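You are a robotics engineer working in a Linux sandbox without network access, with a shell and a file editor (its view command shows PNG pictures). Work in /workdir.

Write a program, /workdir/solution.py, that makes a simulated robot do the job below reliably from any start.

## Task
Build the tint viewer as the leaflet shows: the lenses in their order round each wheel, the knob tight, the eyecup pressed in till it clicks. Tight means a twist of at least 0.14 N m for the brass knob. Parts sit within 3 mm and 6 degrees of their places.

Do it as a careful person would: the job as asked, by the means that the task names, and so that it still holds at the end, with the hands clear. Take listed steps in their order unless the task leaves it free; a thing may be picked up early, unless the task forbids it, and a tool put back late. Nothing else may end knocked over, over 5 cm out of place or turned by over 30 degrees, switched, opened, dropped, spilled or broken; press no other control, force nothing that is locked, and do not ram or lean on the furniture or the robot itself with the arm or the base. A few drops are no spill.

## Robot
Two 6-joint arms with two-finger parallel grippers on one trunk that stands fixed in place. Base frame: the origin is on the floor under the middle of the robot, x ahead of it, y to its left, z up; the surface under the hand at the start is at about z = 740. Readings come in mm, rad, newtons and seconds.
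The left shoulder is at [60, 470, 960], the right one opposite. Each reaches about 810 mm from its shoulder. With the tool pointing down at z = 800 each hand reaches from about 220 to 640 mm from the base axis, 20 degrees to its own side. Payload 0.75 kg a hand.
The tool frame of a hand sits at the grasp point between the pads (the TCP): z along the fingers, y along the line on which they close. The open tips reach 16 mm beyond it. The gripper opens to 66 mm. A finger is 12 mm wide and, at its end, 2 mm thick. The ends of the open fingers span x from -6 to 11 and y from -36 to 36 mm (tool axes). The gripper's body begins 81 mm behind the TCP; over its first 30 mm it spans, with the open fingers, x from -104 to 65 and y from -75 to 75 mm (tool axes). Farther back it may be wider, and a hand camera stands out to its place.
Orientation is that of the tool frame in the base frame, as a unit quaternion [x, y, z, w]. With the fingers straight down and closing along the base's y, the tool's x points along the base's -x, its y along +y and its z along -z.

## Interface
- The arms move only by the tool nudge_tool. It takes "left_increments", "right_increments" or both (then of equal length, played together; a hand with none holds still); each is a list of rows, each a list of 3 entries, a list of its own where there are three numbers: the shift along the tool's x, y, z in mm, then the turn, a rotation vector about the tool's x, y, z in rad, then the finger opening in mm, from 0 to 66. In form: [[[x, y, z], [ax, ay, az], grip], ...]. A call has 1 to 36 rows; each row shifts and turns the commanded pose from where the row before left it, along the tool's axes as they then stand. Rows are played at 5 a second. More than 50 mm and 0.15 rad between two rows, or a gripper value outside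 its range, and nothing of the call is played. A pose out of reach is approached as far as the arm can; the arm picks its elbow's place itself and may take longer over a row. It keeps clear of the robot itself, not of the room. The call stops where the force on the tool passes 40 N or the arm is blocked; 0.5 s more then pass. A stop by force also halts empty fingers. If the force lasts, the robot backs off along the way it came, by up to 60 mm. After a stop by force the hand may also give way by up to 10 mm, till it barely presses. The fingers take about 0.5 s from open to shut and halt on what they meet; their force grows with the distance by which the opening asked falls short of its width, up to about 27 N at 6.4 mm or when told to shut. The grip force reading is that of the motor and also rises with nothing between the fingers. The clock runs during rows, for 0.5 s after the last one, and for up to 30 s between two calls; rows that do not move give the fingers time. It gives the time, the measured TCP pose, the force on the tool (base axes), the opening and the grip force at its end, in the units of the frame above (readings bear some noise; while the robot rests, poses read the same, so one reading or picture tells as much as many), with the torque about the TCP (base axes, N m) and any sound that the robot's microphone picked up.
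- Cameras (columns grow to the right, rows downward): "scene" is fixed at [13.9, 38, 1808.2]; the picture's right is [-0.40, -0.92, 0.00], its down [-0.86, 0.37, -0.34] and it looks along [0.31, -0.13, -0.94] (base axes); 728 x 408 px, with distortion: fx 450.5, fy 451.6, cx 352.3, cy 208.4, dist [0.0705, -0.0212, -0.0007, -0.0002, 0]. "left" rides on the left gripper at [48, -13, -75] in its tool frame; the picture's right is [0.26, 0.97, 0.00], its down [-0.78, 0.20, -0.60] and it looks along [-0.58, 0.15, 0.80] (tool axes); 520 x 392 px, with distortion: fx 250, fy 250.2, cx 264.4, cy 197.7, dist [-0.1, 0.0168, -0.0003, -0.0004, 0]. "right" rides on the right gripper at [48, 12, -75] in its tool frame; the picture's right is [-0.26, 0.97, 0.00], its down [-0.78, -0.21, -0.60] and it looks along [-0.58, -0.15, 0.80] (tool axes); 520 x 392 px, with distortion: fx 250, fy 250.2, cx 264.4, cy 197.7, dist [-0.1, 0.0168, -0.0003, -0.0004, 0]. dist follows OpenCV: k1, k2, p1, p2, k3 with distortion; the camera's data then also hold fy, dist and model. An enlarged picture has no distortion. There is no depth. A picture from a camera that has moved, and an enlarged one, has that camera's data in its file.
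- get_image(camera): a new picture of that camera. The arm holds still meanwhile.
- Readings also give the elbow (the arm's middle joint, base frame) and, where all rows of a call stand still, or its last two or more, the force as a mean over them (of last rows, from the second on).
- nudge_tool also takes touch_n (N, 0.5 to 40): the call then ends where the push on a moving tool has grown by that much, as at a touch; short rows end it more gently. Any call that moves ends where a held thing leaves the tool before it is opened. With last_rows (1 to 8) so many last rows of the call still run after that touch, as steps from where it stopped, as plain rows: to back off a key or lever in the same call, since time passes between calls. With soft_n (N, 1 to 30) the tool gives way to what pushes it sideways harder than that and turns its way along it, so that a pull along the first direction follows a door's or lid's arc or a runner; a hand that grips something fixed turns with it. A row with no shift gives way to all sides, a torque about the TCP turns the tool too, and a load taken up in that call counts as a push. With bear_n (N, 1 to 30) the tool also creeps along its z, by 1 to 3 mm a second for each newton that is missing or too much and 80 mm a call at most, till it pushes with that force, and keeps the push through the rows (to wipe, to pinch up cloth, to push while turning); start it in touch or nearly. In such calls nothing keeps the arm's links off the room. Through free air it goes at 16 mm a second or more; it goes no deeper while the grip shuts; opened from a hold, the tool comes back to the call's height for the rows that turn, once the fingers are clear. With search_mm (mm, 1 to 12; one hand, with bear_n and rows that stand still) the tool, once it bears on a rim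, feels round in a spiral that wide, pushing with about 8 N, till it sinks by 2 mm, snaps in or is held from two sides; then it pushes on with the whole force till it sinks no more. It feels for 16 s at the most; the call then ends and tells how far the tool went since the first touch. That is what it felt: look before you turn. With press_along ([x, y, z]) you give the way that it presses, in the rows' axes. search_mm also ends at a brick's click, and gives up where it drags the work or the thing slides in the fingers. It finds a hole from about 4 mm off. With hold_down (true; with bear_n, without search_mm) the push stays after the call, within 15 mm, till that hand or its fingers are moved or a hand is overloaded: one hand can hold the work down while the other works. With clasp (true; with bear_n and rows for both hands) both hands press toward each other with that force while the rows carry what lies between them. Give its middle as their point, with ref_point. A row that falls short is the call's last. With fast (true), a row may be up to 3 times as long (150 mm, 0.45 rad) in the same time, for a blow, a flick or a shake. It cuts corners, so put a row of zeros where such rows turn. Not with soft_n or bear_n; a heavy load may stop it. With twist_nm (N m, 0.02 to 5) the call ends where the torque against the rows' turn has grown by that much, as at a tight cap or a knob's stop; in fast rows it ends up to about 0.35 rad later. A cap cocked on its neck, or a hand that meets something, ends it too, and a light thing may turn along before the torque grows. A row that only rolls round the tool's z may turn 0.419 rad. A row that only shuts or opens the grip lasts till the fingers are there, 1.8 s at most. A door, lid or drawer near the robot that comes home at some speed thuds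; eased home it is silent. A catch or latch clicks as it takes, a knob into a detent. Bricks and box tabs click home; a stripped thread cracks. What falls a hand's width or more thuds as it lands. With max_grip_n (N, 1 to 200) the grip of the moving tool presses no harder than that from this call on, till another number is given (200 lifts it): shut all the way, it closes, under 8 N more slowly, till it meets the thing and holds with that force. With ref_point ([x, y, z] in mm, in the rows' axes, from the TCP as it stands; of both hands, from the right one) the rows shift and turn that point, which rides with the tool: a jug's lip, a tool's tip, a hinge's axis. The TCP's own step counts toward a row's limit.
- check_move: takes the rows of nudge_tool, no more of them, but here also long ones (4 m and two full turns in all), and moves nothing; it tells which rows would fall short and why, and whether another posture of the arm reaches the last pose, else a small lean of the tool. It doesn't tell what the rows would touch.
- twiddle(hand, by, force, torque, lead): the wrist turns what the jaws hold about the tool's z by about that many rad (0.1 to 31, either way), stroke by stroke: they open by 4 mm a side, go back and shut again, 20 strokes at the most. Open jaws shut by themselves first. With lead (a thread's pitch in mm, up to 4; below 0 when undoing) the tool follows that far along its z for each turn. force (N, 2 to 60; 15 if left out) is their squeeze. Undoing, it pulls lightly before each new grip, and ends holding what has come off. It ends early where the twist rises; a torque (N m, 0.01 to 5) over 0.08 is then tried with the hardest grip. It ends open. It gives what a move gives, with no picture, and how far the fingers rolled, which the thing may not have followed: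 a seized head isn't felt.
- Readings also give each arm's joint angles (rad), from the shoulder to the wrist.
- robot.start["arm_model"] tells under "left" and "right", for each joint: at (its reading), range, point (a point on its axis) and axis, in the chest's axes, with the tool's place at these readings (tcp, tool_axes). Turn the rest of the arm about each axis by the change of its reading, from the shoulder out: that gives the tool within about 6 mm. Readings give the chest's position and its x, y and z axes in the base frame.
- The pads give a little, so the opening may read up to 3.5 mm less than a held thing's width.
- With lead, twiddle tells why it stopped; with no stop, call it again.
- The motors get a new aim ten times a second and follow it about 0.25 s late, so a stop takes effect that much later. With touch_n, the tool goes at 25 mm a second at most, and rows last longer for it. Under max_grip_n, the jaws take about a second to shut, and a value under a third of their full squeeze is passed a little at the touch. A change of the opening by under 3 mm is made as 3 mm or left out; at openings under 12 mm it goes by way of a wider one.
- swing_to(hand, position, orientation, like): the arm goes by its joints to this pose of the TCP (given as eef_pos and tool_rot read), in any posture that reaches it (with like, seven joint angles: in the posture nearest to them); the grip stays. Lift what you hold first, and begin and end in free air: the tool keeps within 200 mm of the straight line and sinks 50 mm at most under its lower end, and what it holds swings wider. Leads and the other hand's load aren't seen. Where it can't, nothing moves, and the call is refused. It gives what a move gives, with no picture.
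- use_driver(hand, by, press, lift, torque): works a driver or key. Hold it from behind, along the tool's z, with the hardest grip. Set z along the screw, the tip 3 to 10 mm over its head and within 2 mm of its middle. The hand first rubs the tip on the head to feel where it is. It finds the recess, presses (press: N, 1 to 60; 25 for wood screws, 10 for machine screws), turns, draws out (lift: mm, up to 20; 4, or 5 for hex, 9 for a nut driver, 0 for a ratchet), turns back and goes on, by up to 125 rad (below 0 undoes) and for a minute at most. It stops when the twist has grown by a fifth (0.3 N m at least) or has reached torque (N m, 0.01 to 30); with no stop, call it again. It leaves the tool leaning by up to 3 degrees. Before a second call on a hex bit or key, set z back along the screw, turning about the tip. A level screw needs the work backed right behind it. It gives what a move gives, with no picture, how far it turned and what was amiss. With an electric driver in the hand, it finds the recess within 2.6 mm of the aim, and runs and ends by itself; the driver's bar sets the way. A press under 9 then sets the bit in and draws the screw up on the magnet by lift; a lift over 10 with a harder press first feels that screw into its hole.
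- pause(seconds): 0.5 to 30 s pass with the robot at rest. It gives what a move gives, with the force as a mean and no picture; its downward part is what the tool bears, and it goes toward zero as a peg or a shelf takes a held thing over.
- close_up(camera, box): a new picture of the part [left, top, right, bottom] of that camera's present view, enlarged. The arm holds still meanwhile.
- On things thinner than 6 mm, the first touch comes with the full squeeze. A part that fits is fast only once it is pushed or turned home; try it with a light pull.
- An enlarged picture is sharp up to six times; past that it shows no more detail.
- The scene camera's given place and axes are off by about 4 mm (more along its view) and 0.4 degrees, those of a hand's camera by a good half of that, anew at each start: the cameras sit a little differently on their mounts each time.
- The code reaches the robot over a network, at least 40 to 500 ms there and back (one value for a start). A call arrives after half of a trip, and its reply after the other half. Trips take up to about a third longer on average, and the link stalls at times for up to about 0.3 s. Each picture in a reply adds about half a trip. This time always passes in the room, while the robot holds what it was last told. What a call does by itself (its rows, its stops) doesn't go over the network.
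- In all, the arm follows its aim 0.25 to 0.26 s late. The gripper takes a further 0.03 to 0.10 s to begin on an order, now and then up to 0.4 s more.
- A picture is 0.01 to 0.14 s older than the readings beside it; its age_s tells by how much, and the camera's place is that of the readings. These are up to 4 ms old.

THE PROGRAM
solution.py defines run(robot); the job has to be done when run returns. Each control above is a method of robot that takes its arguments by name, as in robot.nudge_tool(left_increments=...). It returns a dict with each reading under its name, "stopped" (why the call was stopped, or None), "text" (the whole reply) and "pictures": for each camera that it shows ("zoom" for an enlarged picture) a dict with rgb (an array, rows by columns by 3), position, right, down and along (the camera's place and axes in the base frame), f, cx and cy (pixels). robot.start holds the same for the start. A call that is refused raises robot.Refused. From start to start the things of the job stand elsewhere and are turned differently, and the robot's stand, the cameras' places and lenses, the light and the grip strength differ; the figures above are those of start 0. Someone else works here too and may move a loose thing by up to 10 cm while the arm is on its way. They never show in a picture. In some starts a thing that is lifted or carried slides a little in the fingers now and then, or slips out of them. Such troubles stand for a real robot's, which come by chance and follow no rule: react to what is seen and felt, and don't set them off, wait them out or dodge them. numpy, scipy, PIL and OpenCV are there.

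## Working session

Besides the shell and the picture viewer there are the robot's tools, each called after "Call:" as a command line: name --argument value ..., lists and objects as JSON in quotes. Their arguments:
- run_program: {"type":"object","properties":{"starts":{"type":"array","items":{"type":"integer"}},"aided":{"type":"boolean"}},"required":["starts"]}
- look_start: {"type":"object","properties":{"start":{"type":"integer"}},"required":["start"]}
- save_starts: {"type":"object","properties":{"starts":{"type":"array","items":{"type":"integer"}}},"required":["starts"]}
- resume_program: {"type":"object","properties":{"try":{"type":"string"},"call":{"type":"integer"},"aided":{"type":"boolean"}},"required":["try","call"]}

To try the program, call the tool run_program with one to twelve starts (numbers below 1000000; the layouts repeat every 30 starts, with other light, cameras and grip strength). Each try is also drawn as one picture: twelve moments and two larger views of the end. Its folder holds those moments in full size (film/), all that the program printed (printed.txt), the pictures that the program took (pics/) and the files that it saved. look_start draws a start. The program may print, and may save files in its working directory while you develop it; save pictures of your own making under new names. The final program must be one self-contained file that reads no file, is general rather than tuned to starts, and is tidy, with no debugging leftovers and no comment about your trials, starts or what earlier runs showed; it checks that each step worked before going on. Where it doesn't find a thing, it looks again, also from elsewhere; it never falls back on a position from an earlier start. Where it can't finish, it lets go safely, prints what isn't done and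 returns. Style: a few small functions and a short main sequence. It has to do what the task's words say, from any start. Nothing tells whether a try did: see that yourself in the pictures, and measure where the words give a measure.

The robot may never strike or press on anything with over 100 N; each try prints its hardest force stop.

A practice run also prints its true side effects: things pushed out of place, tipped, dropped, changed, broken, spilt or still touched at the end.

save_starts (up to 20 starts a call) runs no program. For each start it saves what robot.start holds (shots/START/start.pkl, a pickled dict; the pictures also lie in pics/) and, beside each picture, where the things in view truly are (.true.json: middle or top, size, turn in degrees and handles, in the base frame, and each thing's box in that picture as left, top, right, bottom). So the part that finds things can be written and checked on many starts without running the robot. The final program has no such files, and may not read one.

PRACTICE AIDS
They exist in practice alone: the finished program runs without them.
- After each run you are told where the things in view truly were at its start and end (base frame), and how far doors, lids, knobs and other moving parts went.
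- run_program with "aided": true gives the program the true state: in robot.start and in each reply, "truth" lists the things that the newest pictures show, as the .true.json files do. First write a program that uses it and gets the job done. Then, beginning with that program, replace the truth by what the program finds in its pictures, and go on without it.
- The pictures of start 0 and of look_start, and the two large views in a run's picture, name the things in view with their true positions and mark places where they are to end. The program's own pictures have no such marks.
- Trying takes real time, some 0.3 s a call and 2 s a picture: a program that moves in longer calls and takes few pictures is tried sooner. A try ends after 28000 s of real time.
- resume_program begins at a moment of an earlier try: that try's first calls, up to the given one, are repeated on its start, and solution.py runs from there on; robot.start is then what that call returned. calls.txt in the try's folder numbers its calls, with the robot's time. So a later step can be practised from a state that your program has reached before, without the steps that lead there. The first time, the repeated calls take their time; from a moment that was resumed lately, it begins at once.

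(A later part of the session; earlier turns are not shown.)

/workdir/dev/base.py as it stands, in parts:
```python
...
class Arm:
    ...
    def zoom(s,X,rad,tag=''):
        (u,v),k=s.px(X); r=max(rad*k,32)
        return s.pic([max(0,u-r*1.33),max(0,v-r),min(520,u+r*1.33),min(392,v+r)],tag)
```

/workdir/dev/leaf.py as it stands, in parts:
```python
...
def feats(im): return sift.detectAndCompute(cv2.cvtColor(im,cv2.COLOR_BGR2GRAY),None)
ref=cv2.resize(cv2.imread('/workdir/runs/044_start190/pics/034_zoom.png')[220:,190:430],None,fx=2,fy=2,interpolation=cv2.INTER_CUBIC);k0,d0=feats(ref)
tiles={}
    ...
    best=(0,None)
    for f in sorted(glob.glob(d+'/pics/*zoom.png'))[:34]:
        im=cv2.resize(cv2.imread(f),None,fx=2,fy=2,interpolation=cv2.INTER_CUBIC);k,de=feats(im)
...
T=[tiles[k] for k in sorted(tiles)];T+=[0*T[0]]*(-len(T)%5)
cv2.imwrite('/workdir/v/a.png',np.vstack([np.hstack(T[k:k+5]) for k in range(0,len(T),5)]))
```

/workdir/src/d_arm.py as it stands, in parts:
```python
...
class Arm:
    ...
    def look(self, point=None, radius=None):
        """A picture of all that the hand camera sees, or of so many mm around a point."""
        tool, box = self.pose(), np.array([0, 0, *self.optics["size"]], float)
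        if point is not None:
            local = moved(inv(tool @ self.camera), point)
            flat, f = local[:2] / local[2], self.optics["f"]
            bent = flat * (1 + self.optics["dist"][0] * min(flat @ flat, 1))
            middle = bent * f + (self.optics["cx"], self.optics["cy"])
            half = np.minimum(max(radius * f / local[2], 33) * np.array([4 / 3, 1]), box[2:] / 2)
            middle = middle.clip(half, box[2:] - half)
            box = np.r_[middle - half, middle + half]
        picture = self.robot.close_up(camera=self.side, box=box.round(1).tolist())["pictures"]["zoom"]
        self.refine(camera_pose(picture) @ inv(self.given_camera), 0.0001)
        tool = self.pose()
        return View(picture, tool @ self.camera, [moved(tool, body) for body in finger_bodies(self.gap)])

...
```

```bash
cd /workdir; tail -130 runs/047_start20/calls.txt | awk '{printf "%s:%s:%s ", $1,$2,substr($4,1,5)}'; echo; ls runs/047_start20/pics | tail -8; cat runs/047_start20/pics/$(ls runs/047_start20/pics | grep json | tail -1); echo; grep -n "pause" runs/047_start23/calls.txt
```

```text
649:1114.7:swing 650:1115.8:pause 651:1116.6:swing 652:1121.0:nudge 653:1121.2:close 654:1136.8:nudge 655:1136.9:close 656:1140.5:nudge 657:1142.7:nudge 658:1142.8:close 659:1146.6:nudge 660:1149.2:nudge 661:1149.3:close 662:1183.2:nudge 663:1183.3:close 664:1199.0:pause 665:1200.6:nudge 666:1202.0:nudge 667:1202.9:swing 668:1204.0:pause 669:1204.8:swing 670:1209.0:nudge 671:1209.2:close 672:1226.9:nudge 673:1227.0:close 674:1230.9:nudge 675:1233.1:nudge 676:1233.2:close 677:1237.0:nudge 678:1239.7:nudge 679:1239.8:close 680:1273.7:nudge 681:1273.8:close 682:1291.5:pause 683:1293.2:nudge 684:1294.4:nudge 685:1295.2:swing 686:1296.4:pause 687:1297.2:swing 688:1301.4:nudge 689:1301.5:close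 690:1319.9:nudge 691:1320.0:close 692:1323.6:nudge 693:1325.9:nudge 694:1326.0:close 695:1329.9:nudge 696:1332.7:nudge 697:1332.9:close 698:1366.8:nudge 699:1367.0:close 700:1382.5:pause 701:1384.1:nudge 702:1385.3:nudge 703:1386.1:swing 704:1387.3:pause 705:1388.1:swing 706:1392.3:nudge 707:1392.5:close 708:1408.2:nudge 709:1408.4:close 710:1412.0:nudge 711:1414.2:nudge 712:1414.3:close 713:1418.1:nudge 714:1420.7:nudge 715:1420.8:close 716:1454.7:nudge 717:1454.8:close 718:1472.4:pause 719:1474.2:nudge 720:1475.4:nudge 721:1476.2:swing 722:1477.3:pause 723:1478.2:swing 724:1482.4:nudge 725:1482.5:close 726:1501.5:nudge 727:1501.7:close 728:1505.5:nudge 729:1507.7:nudge 730:1507.8:close 731:1511.8:nudge 732:1514.6:nudge 733:1514.7:close 734:1548.6:nudge 735:1548.7:close 736:1566.6:pause 737:1568.2:nudge 738:1569.5:nudge 739:1570.3:swing 740:1571.4:pause 741:1572.2:swing 742:1576.5:nudge 743:1576.6:close 744:1595.5:nudge 745:1595.6:close 746:1599.5:nudge 747:1601.8:nudge 748:1601.9:close 749:1605.8:nudge 750:1608.6:nudge 751:1608.7:close 752:1642.6:nudge 753:1642.7:close 754:1660.1:pause 755:1661.9:nudge 756:1663.2:nudge 757:1664.0:swing 758:1665.1:pause 759:1665.9:swing 760:1670.2:nudge 761:1670.3:close 762:1688.0:nudge 763:1688.1:close 764:1691.8:nudge 765:1694.0:nudge 766:1694.1:close 767:1698.0:nudge 768:1700.8:nudge 769:1700.9:close 770:1734.8:nudge 771:1734.9:close 772:1752.3:nudge 773:1754.1:nudge 774:1755.6:nudge 775:1757.0:nudge 776:1760.2:nudge 777:1761.4:nudge 778:1762.7:nudge 
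828_zoom.json
828_zoom.png
831_zoom.json
831_zoom.png
834_zoom.json
834_zoom.png
837_zoom.json
837_zoom.png
{"position": [436.6, 6.4, 856.8], "right": [-0.7633, 0.6243, -0.1663], "down": [0.0193, 0.2792, 0.96], "along": [0.6457, 0.7296, -0.2252], "f": 469.3, "cx": 256.7, "cy": 293.7, "age_s": 0.039}
537:537 996.0 s pause
539:539 998.4 s pause
677:677 1250.2 s pause
681:681 1255.7 s pause
693:693 1275.7 s pause
697:697 1281.3 s pause
711:711 1303.9 s pause
715:715 1309.9 s pause
```

```bash
cd /workdir && cat > dev/raw.py <<'E'
# python3 dev/raw.py RUN first last cols : the program's own pictures between two calls -> v/a.png
import sys,glob,cv2,json,numpy as np
d='/workdir/runs/'+sys.argv[1];a,b,cols=map(int,sys.argv[2:5])
ns=[int(l.split()[0]) for l in open(d+'/calls.txt') if 'close_up' in l];fs=sorted(glob.glob(d+'/pics/*zoom.png'),key=lambda f:int(f.split('/')[-1].split('_')[0]))
assert len(ns)==len(fs),(len(ns),len(fs))
w=1560//cols;T=[]
for n,f in zip(ns,fs):
    if a<=n<=b:
        j=json.load(open(f[:-3]+'json'));T.append(cv2.putText(cv2.resize(cv2.imread(f),(w,w*3//4),interpolation=cv2.INTER_AREA),f"{n} {[round(x) for x in j['position']]}",(2,14),0,0.5,(0,255,255),1))
T+=[0*T[0]]*(-len(T)%cols);cv2.imwrite('/workdir/v/a.png',np.vstack([np.hstack(T[k:k+cols]) for k in range(0,len(T),cols)]))
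E
python3 dev/raw.py 047_start20 600 690 6
```

```text
(no output)
```

View /workdir/v/a.png

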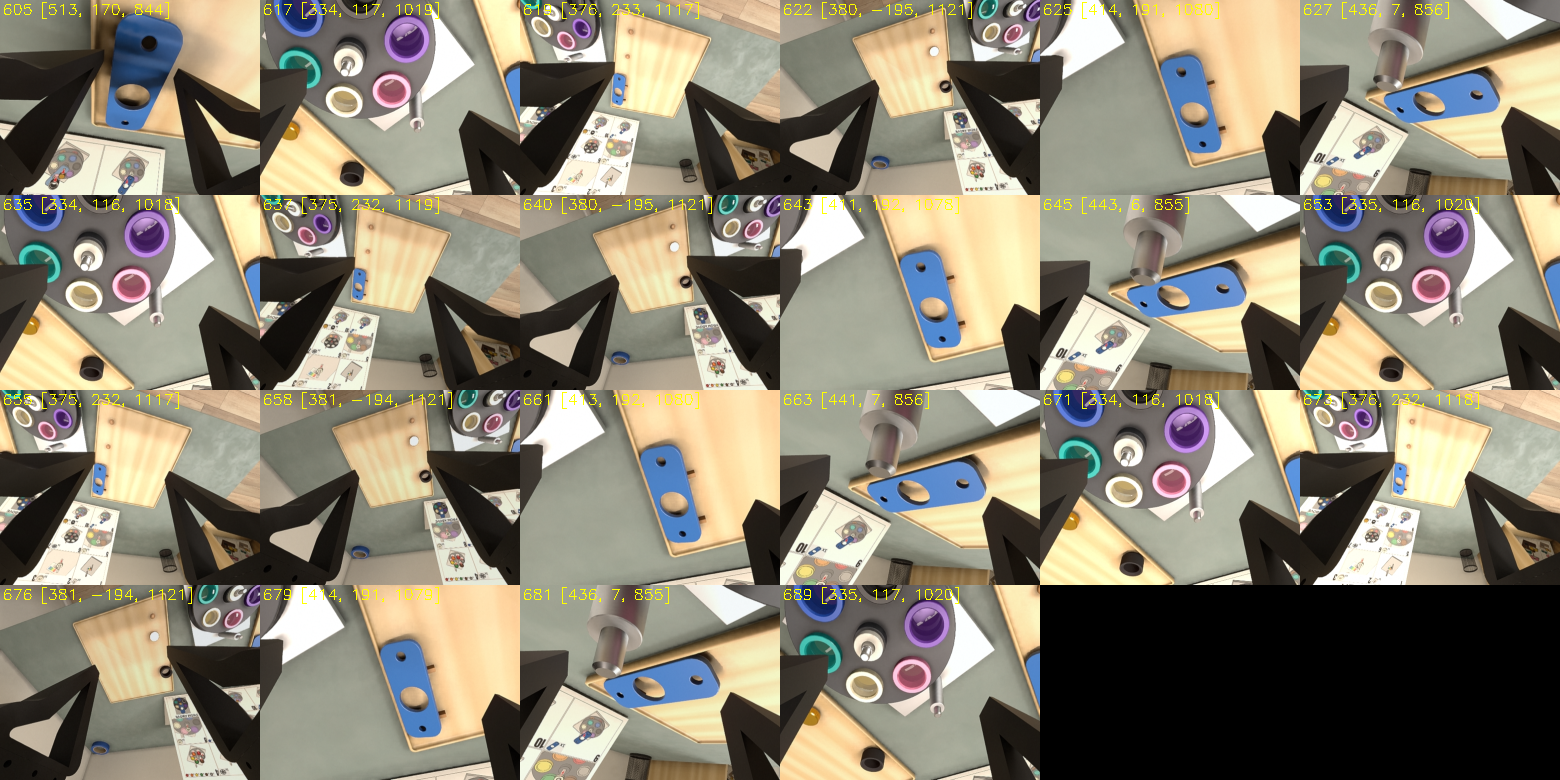

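```bash
cd /workdir && wc -l src/*.py && cat src/f_bench.py
```

```text
   68 src/a_geo.py
  172 src/b_shapes.py
  202 src/c_view.py
  236 src/d_arm.py
  124 src/e_calib.py
  382 src/f_bench.py
  156 src/g_plan.py
  309 src/h_handle.py
  142 src/i_main.py
 1791 total


# ---------------------------------------------------------------- what is where

STOCK = {WHEEL: 2, BRIDGE: 1, EYECUP: 1, LENS: 12, KNOB: 1, SPACER: 3}
STANDS = {BRIDGE: 10, SPACER: 6}       # these parts lie on stands of this height in the trays
BERTHS = ((66, 35), (66, -35))         # where there is room for a wheel in the left tray and in the right one
COLOURS = {"green": (97, 183, 98), "brown": (153, 105, 76), "grey": (185, 177, 165), "red": (245, 86, 81),
           "orange": (240, 159, 91), "yellow": (250, 245, 125), "pink": (253, 200, 222), "purple": (152, 99, 188),
           "black": (86, 80, 72), "blue": (82, 115, 205), "teal": (73, 200, 180), "cream": (238, 236, 220)}
PAINTS = {WHEEL: (95, 92, 91), BRIDGE: (80, 133, 208), EYECUP: (72, 68, 66), KNOB: (185, 138, 37),
          SPACER: (245, 245, 242)}
CRUISE = 878.0                         # the height at which the fingers' ends pass over everything
OVERVIEW = [(-20, 0, 0), (0, -100, 0.5), (-60, 80, -0.6), (-60, -190, 0), (60, 0, 1), (60, -190, -0.6)]
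COMPASS = polar(1, np.arange(120) * np.pi / 60)


class Part:
    """A thing that lies loose, or rides on a parent: another part or an arm."""

    def __init__(self, shape, T, colour=None, viewer=None, fallen=False):
        self.shape, self.local, self.parent = shape, T, None
        self.colour, self.viewer, self.fallen, self.name = colour, viewer, fallen, None

    def pose(self):
        return self.local if self.parent is None else self.parent.pose() @ self.local

    def middle(self):
        return moved(self.pose(), self.shape.middle)

    def put(self, T, parent=None):
        self.parent, self.local = parent, T if parent is None else inv(parent.pose()) @ T


def extent(shape, T):
    """How far a part's footprint reaches in each direction of the compass."""
    return (moved(T, shape.skin)[:, :2] @ COMPASS).max(0)


def apart(a, b):
    """The gap between two footprints."""
    return (-a - np.roll(b, len(b) // 2)).max(-1)


def overlap(a, b):
    """Whether the footprints of two (shape, pose) pairs overlap."""
    return apart(extent(*a), extent(*b)) < 0


def raised(T, height):
    return frame((0, 0, height)) @ T


def within_reach(arm, T):
    """T, drawn in toward the arm as far as its reach demands."""
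    while arm.stretch(T) > 596:
        T = upright(*polar(-2, arm.bearing(moved(T, WRIST))), 0) @ T
    return T


def cruising(arm, T):
    """The pose above T at which the tool may travel."""
    return within_reach(arm, raised(T, max(0, CRUISE - moved(T, TIP)[2])))


def turn_toward(arm, T):
    """The turn from the arm's direction after which its camera faces the upper side of a slanting part."""
    back = -T[:2, 2] if T[2, 2] > -0.01 else T[:2, 2]
    return np.clip(wrapped(np.arctan2(back[1], back[0]) - arm.bearing(T[:3, 3])), -1.9, 1.9) * (norm(back) > 0.3)


def park(arm):
    if norm(difference(arm.pose(), parking(arm))[:3]) > 40:
        arm.go(cruising(arm, arm.pose()), parking(arm))


class Bench:
    """The arms and all that is known about the things before them."""

    def __init__(self, arms):
        self.arms, self.parts, self.stands, self.trays = arms, [], [], []
        self.calibration = self.base = self.top = None        # `top`: the base, or the last wheel on it
        self.lost, self.blocked = [], []                      # where parts went missing; tool poses that did not work
        self.shaken = False                                   # whether a mishap may have moved the assembly

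    def set_up(self):
        """Calibrates the arms, and finds the base, the wheels and the trays."""
        self.calibration, base, wheels = calibrate(self.arms)
        self.base = self.top = Part(BASE, base)
        self.parts = [self.base] + [Part(WHEEL, T) for T in wheels]
        self.trays = [self.find_tray(upright(*T[:2, 3] - berth, TABLE)) for T, berth in zip(wheels, BERTHS)]
        if any(T is None for T in self.trays):
            raise Mishap("a tray is nowhere to be seen")

    def front(self):
        """Where the table's top safely begins, a little before the trays."""
        return min(T[0, 3] for T in self.trays) - 200

    def things(self, *but):
        return [(p.shape, p.pose()) for p in self.parts if p not in but]

    def family(self, part):
        """A part and all that rides on it."""
        return [part] + [kin for p in self.parts if p.parent is part for kin in self.family(p)]

    def whole(self, part, shapes=tuple(STOCK)):
        """One shape for a part and those things of these shapes that ride on it."""
        kin = [p for p in self.family(part) if p is part or p.shape in shapes]
        return joined([(p.shape, inv(part.pose()) @ p.pose()) for p in kin])

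    def loose(self, shape):
        return [p for p in self.parts if p.shape is shape and not isinstance(p.parent, Part)]

    def top_lenses(self):
        return [p for p in self.parts if p.shape is LENS and p.parent is self.top]

    def held(self, arm):
        return next((p for p in self.parts if p.parent is arm), None)

    def other(self, arm):
        return self.arms[1 - self.arms.index(arm)]

    def nearest(self, point):
        return min(self.arms, key=lambda arm: norm(point[:2] - arm.shoulder[:2]))

    def forget(self, part):
        self.parts.remove(part)
        self.lost.append(part.middle())

    def obstacles(self, part, T):
        """Points on all that stands near a pose and might be in the way of fingers that hold the part there."""
        own = part.shape.skin[part.shape.skin[:, 2] > 40]
        things = self.things(part) + self.stands + [(RIM, tray) for tray in self.trays]
        points = np.vstack([moved(T, own)] + [moved(pose, shape.skin) for shape, pose in things])
        high = points[:, 2] > moved(T, part.shape.skin)[:, 2].min() - 6
        return points[high & (norm(points[:, :2] - T[:2, 3], axis=1) < 220)]

    def lowest(self, arm, part, T):
        """The lowest pose over T at which a held part and the hand stay well clear of everything."""
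        points, own = self.obstacles(part, T @ part.local), moved(T @ part.local, part.shape.skin)
        under = points[norm(points[:, :2] - own[:, :2].mean(0), axis=1) < part.shape.radius + 12, 2]
        T = raised(T, under.max(initial=FLOOR) + 14 - own[:, 2].min())
        while clearance(T, part.shape.width + 10, points) < 8:
            T = raised(T, 8)
        return T

    def low_way(self, arm, part, T):
        """Poses by which a held part gets to T no higher than need be, so that it would not fall far."""
        n = int(max(norm(difference(T, arm.pose())[:2]) / 60, 1)) + 1
        path = arm.pose(np.linspace(arm.q, arm.need(T), 3 * n + 1))
        heights = [self.lowest(arm, part, raised(P, TABLE - P[2, 3]))[2, 3] for P in path]
        way = [raised(P, max(heights[max(k - 3, 0):k + 4]) - P[2, 3]) for k, P in enumerate(path) if k % 3 == 0]
        return [within_reach(arm, P) for P in way]

    def travel(self, arm, T):
        """Takes one hand over everything to a pose, with the other one out of its way."""
        park(self.other(arm))
        start, part, way = arm.pose(), self.held(arm), []
        if norm(difference(T, start)[:2]) > 20:
            way = self.low_way(arm, part, T) if part else [cruising(arm, start), cruising(arm, T)]
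            way = way[int(way[0][2, 3] < start[2, 3] + 8):len(way) - int(way[-1][2, 3] < T[2, 3] + 8)]
        arm.go(*way, T, pace=30 if part else 40, learn=0.3)

    def watch(self, arm, point, distance, turn=0.0, lean=0.15):
        """Points an empty hand's camera at a point, past the wheels, turned about so far from the arm's direction."""
        def hindrance(T):
            return arm.joints(T) is None, sum(self.screened(point, (T @ arm.camera)[:3, 3], m) for m in (0, 12))

        poses = [reachable(arm, functools.partial(arm.vantage, point, distance, arm.bearing(point) + turn + more), lean)
                 for more in (0, 0.7, -0.7, 1.4, -1.4)]
        arm.opening = 66.0
        self.travel(arm, within_reach(arm, min(poses, key=hindrance)))

    def screened(self, point, eye, margin):
        """Whether the wheels on the base hide a point that lies lower than they do."""
        point, eye = moved(inv(self.top.pose()), [point, eye])
        return self.top is not self.base and point[2] < 0 and STACK.hides(point[None], eye, margin)[0]

    def find_tray(self, guess):
        """The pose of the tray that lies about there; None if it does not show."""
        arm = self.nearest(guess[:3, 3])
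        for facing in (0, 0.7, -0.7):
            self.watch(arm, guess[:3, 3], 400, facing - arm.bearing(guess[:3, 3]), -0.1)
            T, quality = arm.look().locate(TRAY, guess, 110, spins(np.arange(-0.32, 0.33, 0.04)), others=self.things())
            if quality > 0.45:
                return upright(*T[:2, 3], TABLE, heading(T))
        return None

    def follow_trays(self):
        """Looks whether a tray has been moved: then its stands have gone with it, and its parts may have slid."""
        for k, old in enumerate(self.trays):
            T, tray = self.find_tray(old), (TRAY, old)
            if T is not None and norm(difference(T, old) * (1, 1, 0, 0, 0, 150)) > 20:
                self.stands = [(shape, T @ inv(old) @ pose if overlap(tray, (shape, pose)) else pose)
                               for shape, pose in self.stands]
                fitted = self.family(self.base)
                self.parts = [p for p in self.parts if p in fitted or not overlap(tray, (p.shape, p.pose()))]
                self.trays[k], self.lost = T, []

    def sight(self, arm, part):
        """Measures a part that is about where it should be, and tells whether it is."""
        if part is self.top:
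            return self.sight_work(arm)
        view = arm.look(part.middle(), part.shape.radius + 13)
        turns = UNTURNED if part.shape.repeat == ROUND else WAVERING
        T, quality = view.measure(part.shape, part.pose(), 12, turns, self.things(*self.family(part)))
        if quality > 0.45:
            part.put(T, part.parent)
        return quality > 0.45

    def move_work(self, T):
        """Notes where the assembly's top part stands; the base goes with it, but does not turn with a wheel."""
        self.base.put(frame(T[:3, 3] - self.top.pose()[:3, 3]) @ self.base.pose())
        self.top.put(upright(*T[:3, 3], heading(T)), self.top.parent)

    def sight_work(self, arm):
        """Measures where the assembly is by its top part, then how the base is turned under it."""
        base, top = self.base, self.top
        view = arm.look(top.middle(), 125)
        T, quality = view.locate(self.whole(top), top.pose(), 12, WAVERING, UPRIGHT, self.things(*self.family(top)))
        if quality < 0.45:
            return False
        self.move_work(T)
        if top is not base:
            others = self.things(base, *(p for p in self.family(base) if p.shape is BRIDGE))
            turns = spins(np.arange(-0.2, 0.21, 0.025))
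            under, quality = view.locate(self.whole(base, [BRIDGE]), base.pose(), 1, turns, PINNED, others)
            if quality > 0.45:
                base.put(upright(*base.pose()[:3, 3], heading(under)))
                self.move_work(T)
        self.shaken = False
        return True

    def find_work(self, arm):
        """Finds the assembly with an empty hand, also if someone has moved it."""
        point = self.top.pose()[:3, 3]
        for shift in [None, *AROUND]:
            if shift is not None:
                self.watch(arm, point + (*shift, 0), 400, lean=0.0)
                T, quality = arm.look().spot(self.whole(self.base), self.base.pose(), 130)
                if quality < 0.4:
                    continue
                self.base.put(upright(*T[:2, 3], PLATE, heading(T)))
            self.watch(arm, self.top.pose()[:3, 3], 270, lean=0.0)
            if self.sight_work(arm):
                return
        raise Unfinished("the base is nowhere to be seen")

    def missing(self):
        return [shape for shape, count in STOCK.items() if sum(p.shape is shape for p in self.parts) < count]

    def colours(self, shape):
        """The colours that a missing part of this shape may have."""
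        known = [p.name for p in self.parts]
        return [PAINTS[shape]] if shape in PAINTS else [rgb for name, rgb in COLOURS.items() if name not in known]

    def is_new(self, shape, T):
        return all(norm(moved(T, shape.middle) - p.middle()) > 12 for p in self.parts if p.shape is shape)

    def has_room(self, shape, T):
        """Whether a part can lie in this pose: neither in the table nor in a part that is known."""
        skin = moved(T, shape.skin)
        inside = np.any([other.holds(moved(inv(pose), skin)) for other, pose in self.things()], 0)
        return self.is_new(shape, T) and inside.mean() < 0.1 and skin[:, 2].min() > TABLE - 8

    def confirm(self, arm, shape, T):
        """Tells whether a part shows in the same pose from another side too."""
        point = moved(T, shape.middle)
        for turn in (0.8, -0.8):
            self.watch(arm, point, 240, turn_toward(arm, T) + turn)
            view = arm.look(point, shape.radius + 14)
            view.favour(self.colours(shape), point)
            again, quality = view.measure(shape, T, 9, others=self.things())
            if quality > 0.5:
                return norm(moved(again, shape.middle) - point) < 7
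        return False

    def inspect(self, shape, guess, fallen=True, least=0.55):
        """Takes a close, slanting look at what may be a part; notes it if it fits well enough, and tells so."""
        point = moved(guess, shape.middle)
        arm = self.nearest(point)
        self.watch(arm, point, 240, turn_toward(arm, guess))
        view = arm.look(point, shape.radius + (22 if fallen else 14))
        view.favour(self.colours(shape), point)
        T, quality = view.measure(shape, guess, 14, shape.yaws(), self.things())
        if fallen and quality < 0.85:
            tumbled = view.tumble(shape, guess, self.things())
            T, quality = tumbled if tumbled[1] > quality + 0.03 else (T, quality)
        sure = quality > (0.88 if fallen else 0.8)
        if quality < least or not self.has_room(shape, T) or not (sure or self.confirm(arm, shape, T)):
            return False
        self.parts.append(Part(shape, T, view.colour(shape, T), arm, fallen))
        if shape in STANDS and not fallen:
            self.stands.append((shape, raised(T, -STANDS[shape])))
        return True

    def guesses(self, view, point, fallen):
        """The (shape, pose) pairs of what may be missing parts in a picture of this point, likeliest first."""
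        view.ignore(self.things() + [(TRAY, T) for T in self.trays])
        view.confine(self.front(), self.front() + 390, TABLE)
        guesses, floor = [], upright(*point[:2], FLOOR)
        for shape in self.missing():
            view.favour(self.colours(shape), point)
            if fallen:
                peaks = [peak for T, radius in ((floor, 135), (raised(self.top.pose(), 10), 70))
                         for peak in view.search(shape, T, radius, shape.tumbles(), (), 2 + shape.radius / 20, True)]
            else:
                peaks = view.search(shape, raised(floor, STANDS.get(shape, 0)), 220, shape.yaws(), spacing=4)
            guesses += [(score, shape, T) for score, T in peaks if score > (0.25 if fallen else 0.4)]
        return [guess[1:] for guess in sorted(guesses, key=lambda guess: -guess[0])]

    def scan(self, point, turn, fallen, least):
        """Searches one picture for the parts that are missing, and inspects the likeliest places."""
        arm, seen, misses = self.nearest(point), [], 0
        self.watch(arm, point, 370, turn, 0.0)
        view = arm.look(point, 110) if fallen else arm.look()
        for shape, T in self.guesses(view, point, fallen):
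            middle = moved(T, shape.middle)
            if misses == 3 or shape not in self.missing():
                continue
            fresh = all(norm(middle - place) > reach or kind not in (shape, None) for kind, place, reach in seen)
            if fresh and self.is_new(shape, T) and not self.screened(middle, view.eye, -8):
                found = self.inspect(shape, T if fallen else view.fit(shape, T)[0], fallen, least)
                seen.append((None if found else shape, middle, shape.radius + 8))
                misses += not found

    def viewpoints(self):
        """Where and how to look: wide over the trays, or closely where a part was lost; then closely everywhere."""
        middle = np.mean([T[1, 3] for T in self.trays])
        near = [np.r_[lost[:2], FLOOR] for lost in self.lost] + [self.top.middle()]
        grid = [np.r_[self.front() + x, middle + y, FLOOR] for x in (90, 270) for y in range(-380, 381, 190)]
        if self.lost:
            grid.sort(key=lambda point: norm(point - self.lost[0]))
            yield from ((point, turn, True, 0.55) for turn in (0, 0.9, -0.9) for point in near)
        else:
            for (x, y, turn), (T, side) in itertools.product(OVERVIEW, zip(self.trays, (1, -1))):
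                yield T[:3, 3] + (x, y * side, FLOOR - TABLE), turn * side, False, 0.7
        yield from ((point, turn, True, least) for turn, least in ((0.4, 0.55), (-0.6, 0.48)) for point in near + grid)

    def review_lenses(self):
        """Checks that no lens has been moved and so been counted twice."""
        for lens in sorted(self.loose(LENS), key=lambda lens: lens.middle()[1]):
            arm = self.nearest(lens.middle())
            self.watch(arm, lens.middle(), 240)
            if not self.sight(arm, lens):
                self.forget(lens)

    def survey(self):
        """Looks from one place after the other until all parts are known."""
        if self.lost and self.missing():
            self.follow_trays()
        for viewpoint in self.viewpoints():
            if self.missing():
                self.scan(*viewpoint)
        if self.missing():
            raise Unfinished("a part is nowhere to be seen")
        self.lost = []
        if any(lens.name is None for lens in self.loose(LENS)):
            self.review_lenses()
            if self.missing():
                raise Mishap("a lens has been moved")
            self.name_lenses()

    def name_lenses(self):
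        """Gives each lens the name of its colour, allowing for the two cameras' casts."""
        lenses, names = [p for p in self.parts if p.shape is LENS], np.array(list(COLOURS))
        miss = np.array([p.colour for p in lenses])[:, None] - np.log(np.array(list(COLOURS.values())) + 8)
        named = np.array([names == p.name for p in lenses])
        for _ in range(3):
            rows, columns = linear_sum_assignment((miss ** 2).sum(2) - 99 * named)
            for same in ([p.viewer is arm for p in lenses] for arm in self.arms):
                miss[same] -= np.median(miss[rows, columns][same], 0) if sum(same) > 2 else 0
        for lens, name in zip(lenses, names[columns]):
            lens.name = name

    def find(self, shape, seat, name=None):
        """A loose part of this kind: the one in a hand, else one that has fallen, else the nearest to its seat."""
        if shape in self.missing():
            self.inspect(shape, seat)
        self.survey()
        parts = [p for p in self.loose(shape) if p.name == name]
        return min(parts, key=lambda p: (p.parent is None, not p.fallen, norm(p.middle() - seat[:3, 3])))
```

```bash
cd /workdir && cat src/a_geo.py src/d_arm.py
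```

```text
"""Builds the tint viewer with two soft arms, guided by the hand cameras. Lengths in mm, angles in rad.

The arms are first calibrated on the wheels and the base. Each part is found by fitting its edges to a picture, and is
measured again before it is gripped, in the fingers, and in its seat. The main sequence, `build`, is at the end.
"""
import functools
import itertools

import cv2
import numpy as np
from scipy.optimize import least_squares, linear_sum_assignment
from scipy.spatial import ConvexHull
from scipy.spatial.transform import Rotation

inv, norm = np.linalg.inv, np.linalg.norm


# ---------------------------------------------------------------- frames

def frame(shift=(0, 0, 0), turn=(0, 0, 0)):
    """A 4 x 4 pose from a shift and a rotation vector."""
    T = np.eye(4)
    T[:3, :3] = cv2.Rodrigues(np.array(turn, float))[0]
    T[:3, 3] = shift
    return T


def upright(x, y, z, yaw=0.0):
    return frame((x, y, z), (0, 0, yaw))


def moved(T, points):
    return np.asarray(points, float) @ T[:3, :3].T + T[:3, 3]


def stepped(T, step):
    """T shifted, and turned about its own origin, by six numbers in the outer axes."""
    out = frame(T[:3, 3] + step[:3], step[3:])
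    out[:3, :3] = out[:3, :3] @ T[:3, :3]
    return out


def difference(A, B):
    """The step that takes pose B to pose A."""
    turn = Rotation.from_matrix(A[..., :3, :3] @ B[..., :3, :3].swapaxes(-1, -2)).as_rotvec()
    return np.concatenate([A[..., :3, 3] - B[..., :3, 3], turn], -1)


def heading(T):
    return np.arctan2(T[1, 0], T[0, 0])


def tilt(T):
    return np.arccos(np.clip(T[2, 2], -1, 1))


def wrapped(angle, period=2 * np.pi):
    return (angle + period / 2) % period - period / 2


def spins(angles):
    """Rotation vectors about the upright."""
    return [(0, 0, angle) for angle in angles]


def polar(radius, angle):
    return np.array([radius * np.cos(angle), radius * np.sin(angle)])



# ---------------------------------------------------------------- arms

JOINTS = [0, 1, 3, 4, 5, 6]            # the readings hold a seventh joint that never moves
DOWN = frame(turn=(0, np.pi, 0))
WRIST = np.array([0.0, 0.0, -200.0])   # in the tool frame
STRAIGHT = 606.0                       # from the shoulder to the wrist when the arm is stretched out
STIFFNESS = np.array([45, 250, 170, 10, 90, 6])        # of the joints, in N m per rad
# Expected size of an arm's errors: joint zeros, sag under weight, the shoulder's mount, the gripper's mount.
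ERRORS = np.r_[0.03, 0.015, 0.02, 0.08, 0.03, 0.08, 1e-6, 0.01, 0.015, 0.05, 0.04, 1e-6,
               4, 4, 4, 0.007, 0.007, 0.007, 0.5, 0.5, 2, 0.004, 0.004, 0.004]


class Mishap(Exception):
    """Something went wrong, and may be tried again."""


class Unfinished(Exception):
    """The job cannot go on."""


def hand_pose(tip, facing, lean=0.0):
    """The tool with its fingers' ends at a point, its camera looking along `facing`, leaning that way too."""
    return upright(*tip, facing) @ frame(turn=(0, -lean, 0)) @ DOWN @ frame(-TIP)


class Arm:
    """One arm: its calibrated kinematics, moves that make up for friction, its gripper and its camera."""

    def __init__(self, robot, side):
        self.robot, self.side = robot, side
        model = robot.start["arm_model"][side]
        chest = np.array(robot.start["chest position"])
        self.rest, self.limits = np.array(model["at"])[JOINTS], np.array(model["range"])[JOINTS]
        self.points, axes = np.array(model["point"])[JOINTS] + chest, np.array(model["axis"])[JOINTS]
        self.axes, self.shoulder = axes / norm(axes, axis=1, keepdims=True), self.points[1]
        self.twists = np.zeros((6, 4, 4))
        self.twists[:, :3, :3] = np.cross(np.eye(3), self.axes[:, None])
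        self.twists[:, :3, 3] = np.cross(self.points, self.axes)
        self.home = frame(model["tcp"] + chest)
        self.home[:3, :3] = Rotation.from_matrix(np.transpose(model["tool_axes"])).as_matrix()
        picture = robot.start["pictures"][side]
        self.optics = dict(picture, rgb=None, size=picture["rgb"].shape[1::-1])
        self.camera = self.given_camera = inv(self.home) @ camera_pose(picture)
        self.mirror = np.sign(self.axes[5] @ self.home[:3, 2])        # the two arms count their rolls opposite ways
        self.errors, self.opening, self.clicked = np.zeros(len(ERRORS)), 66.0, False
        self.read(robot.start)
        self.sync()

    def read(self, reply):
        self.q = np.array(reply[self.side + "_joint angles"])[JOINTS]
        self.gap, self.force = reply[self.side + "_finger_gap"], np.array(reply[self.side + "_ft_force"])
        self.twist = reply[self.side + "_torque"][2]
        self.clicked |= any(sound in str(reply.get("heard")) for sound in ("click", "snap"))
        tool = frame(reply[self.side + "_eef_pos"], Rotation.from_quat(reply[self.side + "_tool_rot"]).as_rotvec())
        self.refine(tool, 0.0008)
        if reply["stopped"]:
            self.lose_track()

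    def lose_track(self):
        self.aim, self.bias, self.synced = self.q.copy(), np.zeros(6), False

    def sync(self):
        """Rows are steps from a command that cannot be read; this sets it to a known one. Only in free air."""
        self.bias, self.synced = np.zeros(6), True
        self.aim = self.q + self.lag(self.q, 0)
        T, like = self.nominal(self.aim), np.insert(self.aim, 2, 0).tolist()
        position, orientation = T[:3, 3].tolist(), Rotation.from_matrix(T[:3, :3]).as_quat().tolist()
        try:
            self.read(self.robot.swing_to(hand=self.side, position=position, orientation=orientation, like=like))
        except self.robot.Refused:
            self.lose_track()

    def refine(self, tool, rough):
        """Sharpens the joint readings by the finer reading of the tool's pose, whose turn is good to `rough`."""
        weight = 1 / np.array([0.06, 0.06, 0.06, rough, rough, rough])
        rates = np.vstack([self.rates(self.nominal, self.q) * weight[:, None], np.eye(6) / 0.0007])
        miss = np.r_[difference(tool, self.nominal(self.q)) * weight, np.zeros(6)]
        self.q = self.q + np.linalg.lstsq(rates, miss, None)[0]

    @staticmethod
    def rates(pose_of, q):
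        """How the tool shifts and turns with each joint."""
        poses = pose_of(q + 1e-5 * np.eye(7, 6, -1))
        return difference(poses[1:], poses[0]).T / 1e-5

    def links(self, q):
        angle = (q - self.rest)[..., None, None]
        turns = np.eye(4) + np.sin(angle) * self.twists + (1 - np.cos(angle)) * (self.twists @ self.twists)
        return np.stack(list(itertools.accumulate(np.moveaxis(turns, -3, 0), np.matmul)), -3)

    def nominal(self, q):
        """The tool's pose as the robot reckons it."""
        return self.links(q)[..., 5, :, :] @ self.home

    def pose(self, q=None, errors=None):
        """The tool's true pose."""
        q, e = self.q if q is None else q, self.errors if errors is None else errors
        links = self.links(q)
        weight = (links[..., 5, :, :] @ self.home @ (0, 0, -130, 1))[..., None, :3]
        axes, points = ((links[..., :3, :3] @ v[..., None])[..., 0] for v in (self.axes, self.points))
        lever = np.cross(axes, weight - points - links[..., :3, 3])[..., 2] / 500
        mount = frame(self.shoulder + e[12:15], e[15:18]) @ frame(-self.shoulder)
        return mount @ self.nominal(q + e[:6] + e[6:12] * lever) @ frame(e[18:21], e[21:])

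    def bearing(self, point):
        return np.arctan2(*(point[:2] - self.shoulder[:2])[::-1])

    def stretch(self, T):
        """How far the wrist is from the shoulder, for a pose or an array of poses."""
        return norm(T[..., :3, :3] @ WRIST + T[..., :3, 3] - self.shoulder, axis=-1)

    def posture(self, T):
        """Roughly the joint readings for a pose, or for an array of poses."""
        x, y, z = np.moveaxis(T[..., :3, :3] @ WRIST + T[..., :3, 3] - self.shoulder, -1, 0)
        bend, q = np.arccos(np.minimum(self.stretch(T) / STRAIGHT, 1)), np.zeros((*x.shape, 6))
        q[..., 0] = np.sign(self.axes[0, 2]) * np.arctan2(y, x)
        q[..., 1], q[..., 2] = 1.39 - np.arctan2(z, np.hypot(x, y)) - bend, 0.195 + 2 * bend
        R = self.nominal(q)[..., :3, :3].swapaxes(-1, -2) @ T[..., :3, :3]
        q[..., 3] = self.mirror * np.arctan2(R[..., 1, 2], R[..., 0, 2])
        q[..., 4] = np.arccos(R[..., 2, 2].clip(-1, 1))
        q[..., 5] = self.mirror * np.arctan2(R[..., 2, 1], -R[..., 2, 0])
        return q - self.errors[:6]

    def joints(self, T):
        """The readings at which the tool truly has this pose; None if it is out of reach or the wrist would lock."""
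        q = self.posture(T)
        for _ in range(25):
            q[2] = max(q[2], 0.25)
            step = np.linalg.solve(self.rates(self.pose, q), difference(T, self.pose(q)))
            q = q + step * min(1, 0.4 / (abs(step).max() + 1e-12))
            if abs(step).max() < 1e-5:
                inside = np.all((q > self.limits[:, 0] + 0.04) & (q < self.limits[:, 1] - 0.04))
                return q if inside and q[4] > 0.15 else None
        return None

    def need(self, T):
        q = self.joints(T)
        if q is None:
            raise Mishap(f"the {self.side} arm cannot reach {T[:3, 3].round()}")
        return q

    def rows(self, aim, pace):
        """Rows that take the command to these joint angles, at about so many mm a row, and end gently."""
        path = self.nominal(np.linspace(self.aim, aim, 9))
        steps = difference(path[1:], path[:-1])
        length = 8 * np.maximum(norm(steps[:, :3], axis=1), 300 * norm(steps[:, 3:], axis=1)).max()
        n = max(2, int(np.ceil(length / pace)))
        path = self.nominal(self.aim + np.r_[np.arange(n), n - 0.3, n][:, None] / n * (aim - self.aim))
        self.aim, steps = aim, difference(inv(path[:-1]) @ path[1:], np.eye(4))
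        return [[step[:3].tolist(), step[3:].tolist(), self.opening] for step in steps]

    def still(self, count=1):
        return [[[0, 0, 0], [0, 0, 0], self.opening]] * count

    def play(self, rows, **options):
        for k in range(0, len(rows), 36):
            reply = self.robot.nudge_tool(**{self.side + "_increments": rows[k:k + 36]}, **options)
            self.read(reply)
            if reply["stopped"] and not ("twist_nm" in options and "torque" in reply["stopped"]):
                raise Mishap(f"the {self.side} arm stopped: {reply['stopped']}")
        return reply

    def lag(self, q, way):
        """How far the aim must lead each joint: its friction when it moves this way, and its sag."""
        out = norm(moved(self.nominal(q), WRIST)[:2] - self.shoulder[:2])
        friction, sag = np.array([[2, 2 + 0.026 * out, 5.5, 1.2, 1.8, 1.2], [0, 0.048 * out - 2.6, 8, 0, 1, 0]]) * 1e-3
        return friction * way - sag + self.bias

    def go(self, *poses, pace=40, learn=0.25):
        """One call through these poses. What the joints then lack goes into the next aims, by the share `learn`."""
        rows, q = [], self.q
        for goal in [self.need(T) for T in poses]:
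            rows += self.rows(goal + self.lag(goal, np.clip((goal - q) / 0.003, -1, 1)), pace)
            q = goal
        self.play(rows)
        if norm(difference(poses[-1], self.pose())[:3]) > 60:
            self.lose_track()
            raise Mishap(f"the {self.side} arm fell short")
        self.bias += learn * np.clip(q - self.q, -0.05 * learn, 0.05 * learn)

    def settle(self, T, tries=3, within=1.3, learn=0.25):
        """Aims at a pose again until the fingers are close to it."""
        for _ in range(tries):
            if norm(difference(T, self.pose()) * (1, 1, 0.5, 20, 20, 20)) > within:
                self.go(T, pace=10, learn=learn)

    def glide(self, T, stride=18.0, learn=0.25):
        """A straight move in short calls, each of which corrects the one before."""
        start = self.pose()
        way = difference(T, start)
        n = int(np.ceil(max(norm(way[:3]), 100 * norm(way[3:])) / stride))
        for k in range(1, n + 1):
            self.go(stepped(start, way * k / n), pace=10, learn=learn)

    def push(self, q, force):
        """Leans on what the fingers touch at these joint angles, straight down, with about so many N."""
        levers = self.rates(lambda q: self.pose(q) @ frame(TIP), q)[2] / 1000
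        self.play(self.rows(q + self.lag(q, np.clip(-levers / 0.1, -1, 1)) - force * levers / STIFFNESS, 5))

    def rolled(self):
        """How far the hand is turned clockwise, as it sees it, on the last joint."""
        return self.aim[5] * self.mirror

    def roll(self, goal, step=0.4, **options):
        """Turns the last joint alone; tells whether the twist stopped it."""
        angle = goal - self.rolled()
        n = int(abs(angle) / step) + 1
        self.aim = self.aim + (0, 0, 0, 0, 0, angle * self.mirror)
        return self.play([[[0, 0, 0], [0, 0, angle / n], self.opening]] * n, **options)["stopped"]

    def grip(self, opening, force=200):
        self.opening = float(opening)
        self.play(self.still(3), max_grip_n=force)

    def look(self, point=None, radius=None):
        """A picture of all that the hand camera sees, or of so many mm around a point."""
        tool, box = self.pose(), np.array([0, 0, *self.optics["size"]], float)
        if point is not None:
            local = moved(inv(tool @ self.camera), point)
            flat, f = local[:2] / local[2], self.optics["f"]
            bent = flat * (1 + self.optics["dist"][0] * min(flat @ flat, 1))
            middle = bent * f + (self.optics["cx"], self.optics["cy"])
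            half = np.minimum(max(radius * f / local[2], 33) * np.array([4 / 3, 1]), box[2:] / 2)
            middle = middle.clip(half, box[2:] - half)
            box = np.r_[middle - half, middle + half]
        picture = self.robot.close_up(camera=self.side, box=box.round(1).tolist())["pictures"]["zoom"]
        self.refine(camera_pose(picture) @ inv(self.given_camera), 0.0001)
        tool = self.pose()
        return View(picture, tool @ self.camera, [moved(tool, body) for body in finger_bodies(self.gap)])

    def vantage(self, point, distance, facing, lean=0.0):
        """The tool's pose from which the point shows between the fingers' ends, so far from the camera."""
        T, eye = hand_pose(point, facing, lean), self.camera[:3, 3]
        return T @ frame((eye - TIP) * (distance / norm(eye - TIP) - 1))
```

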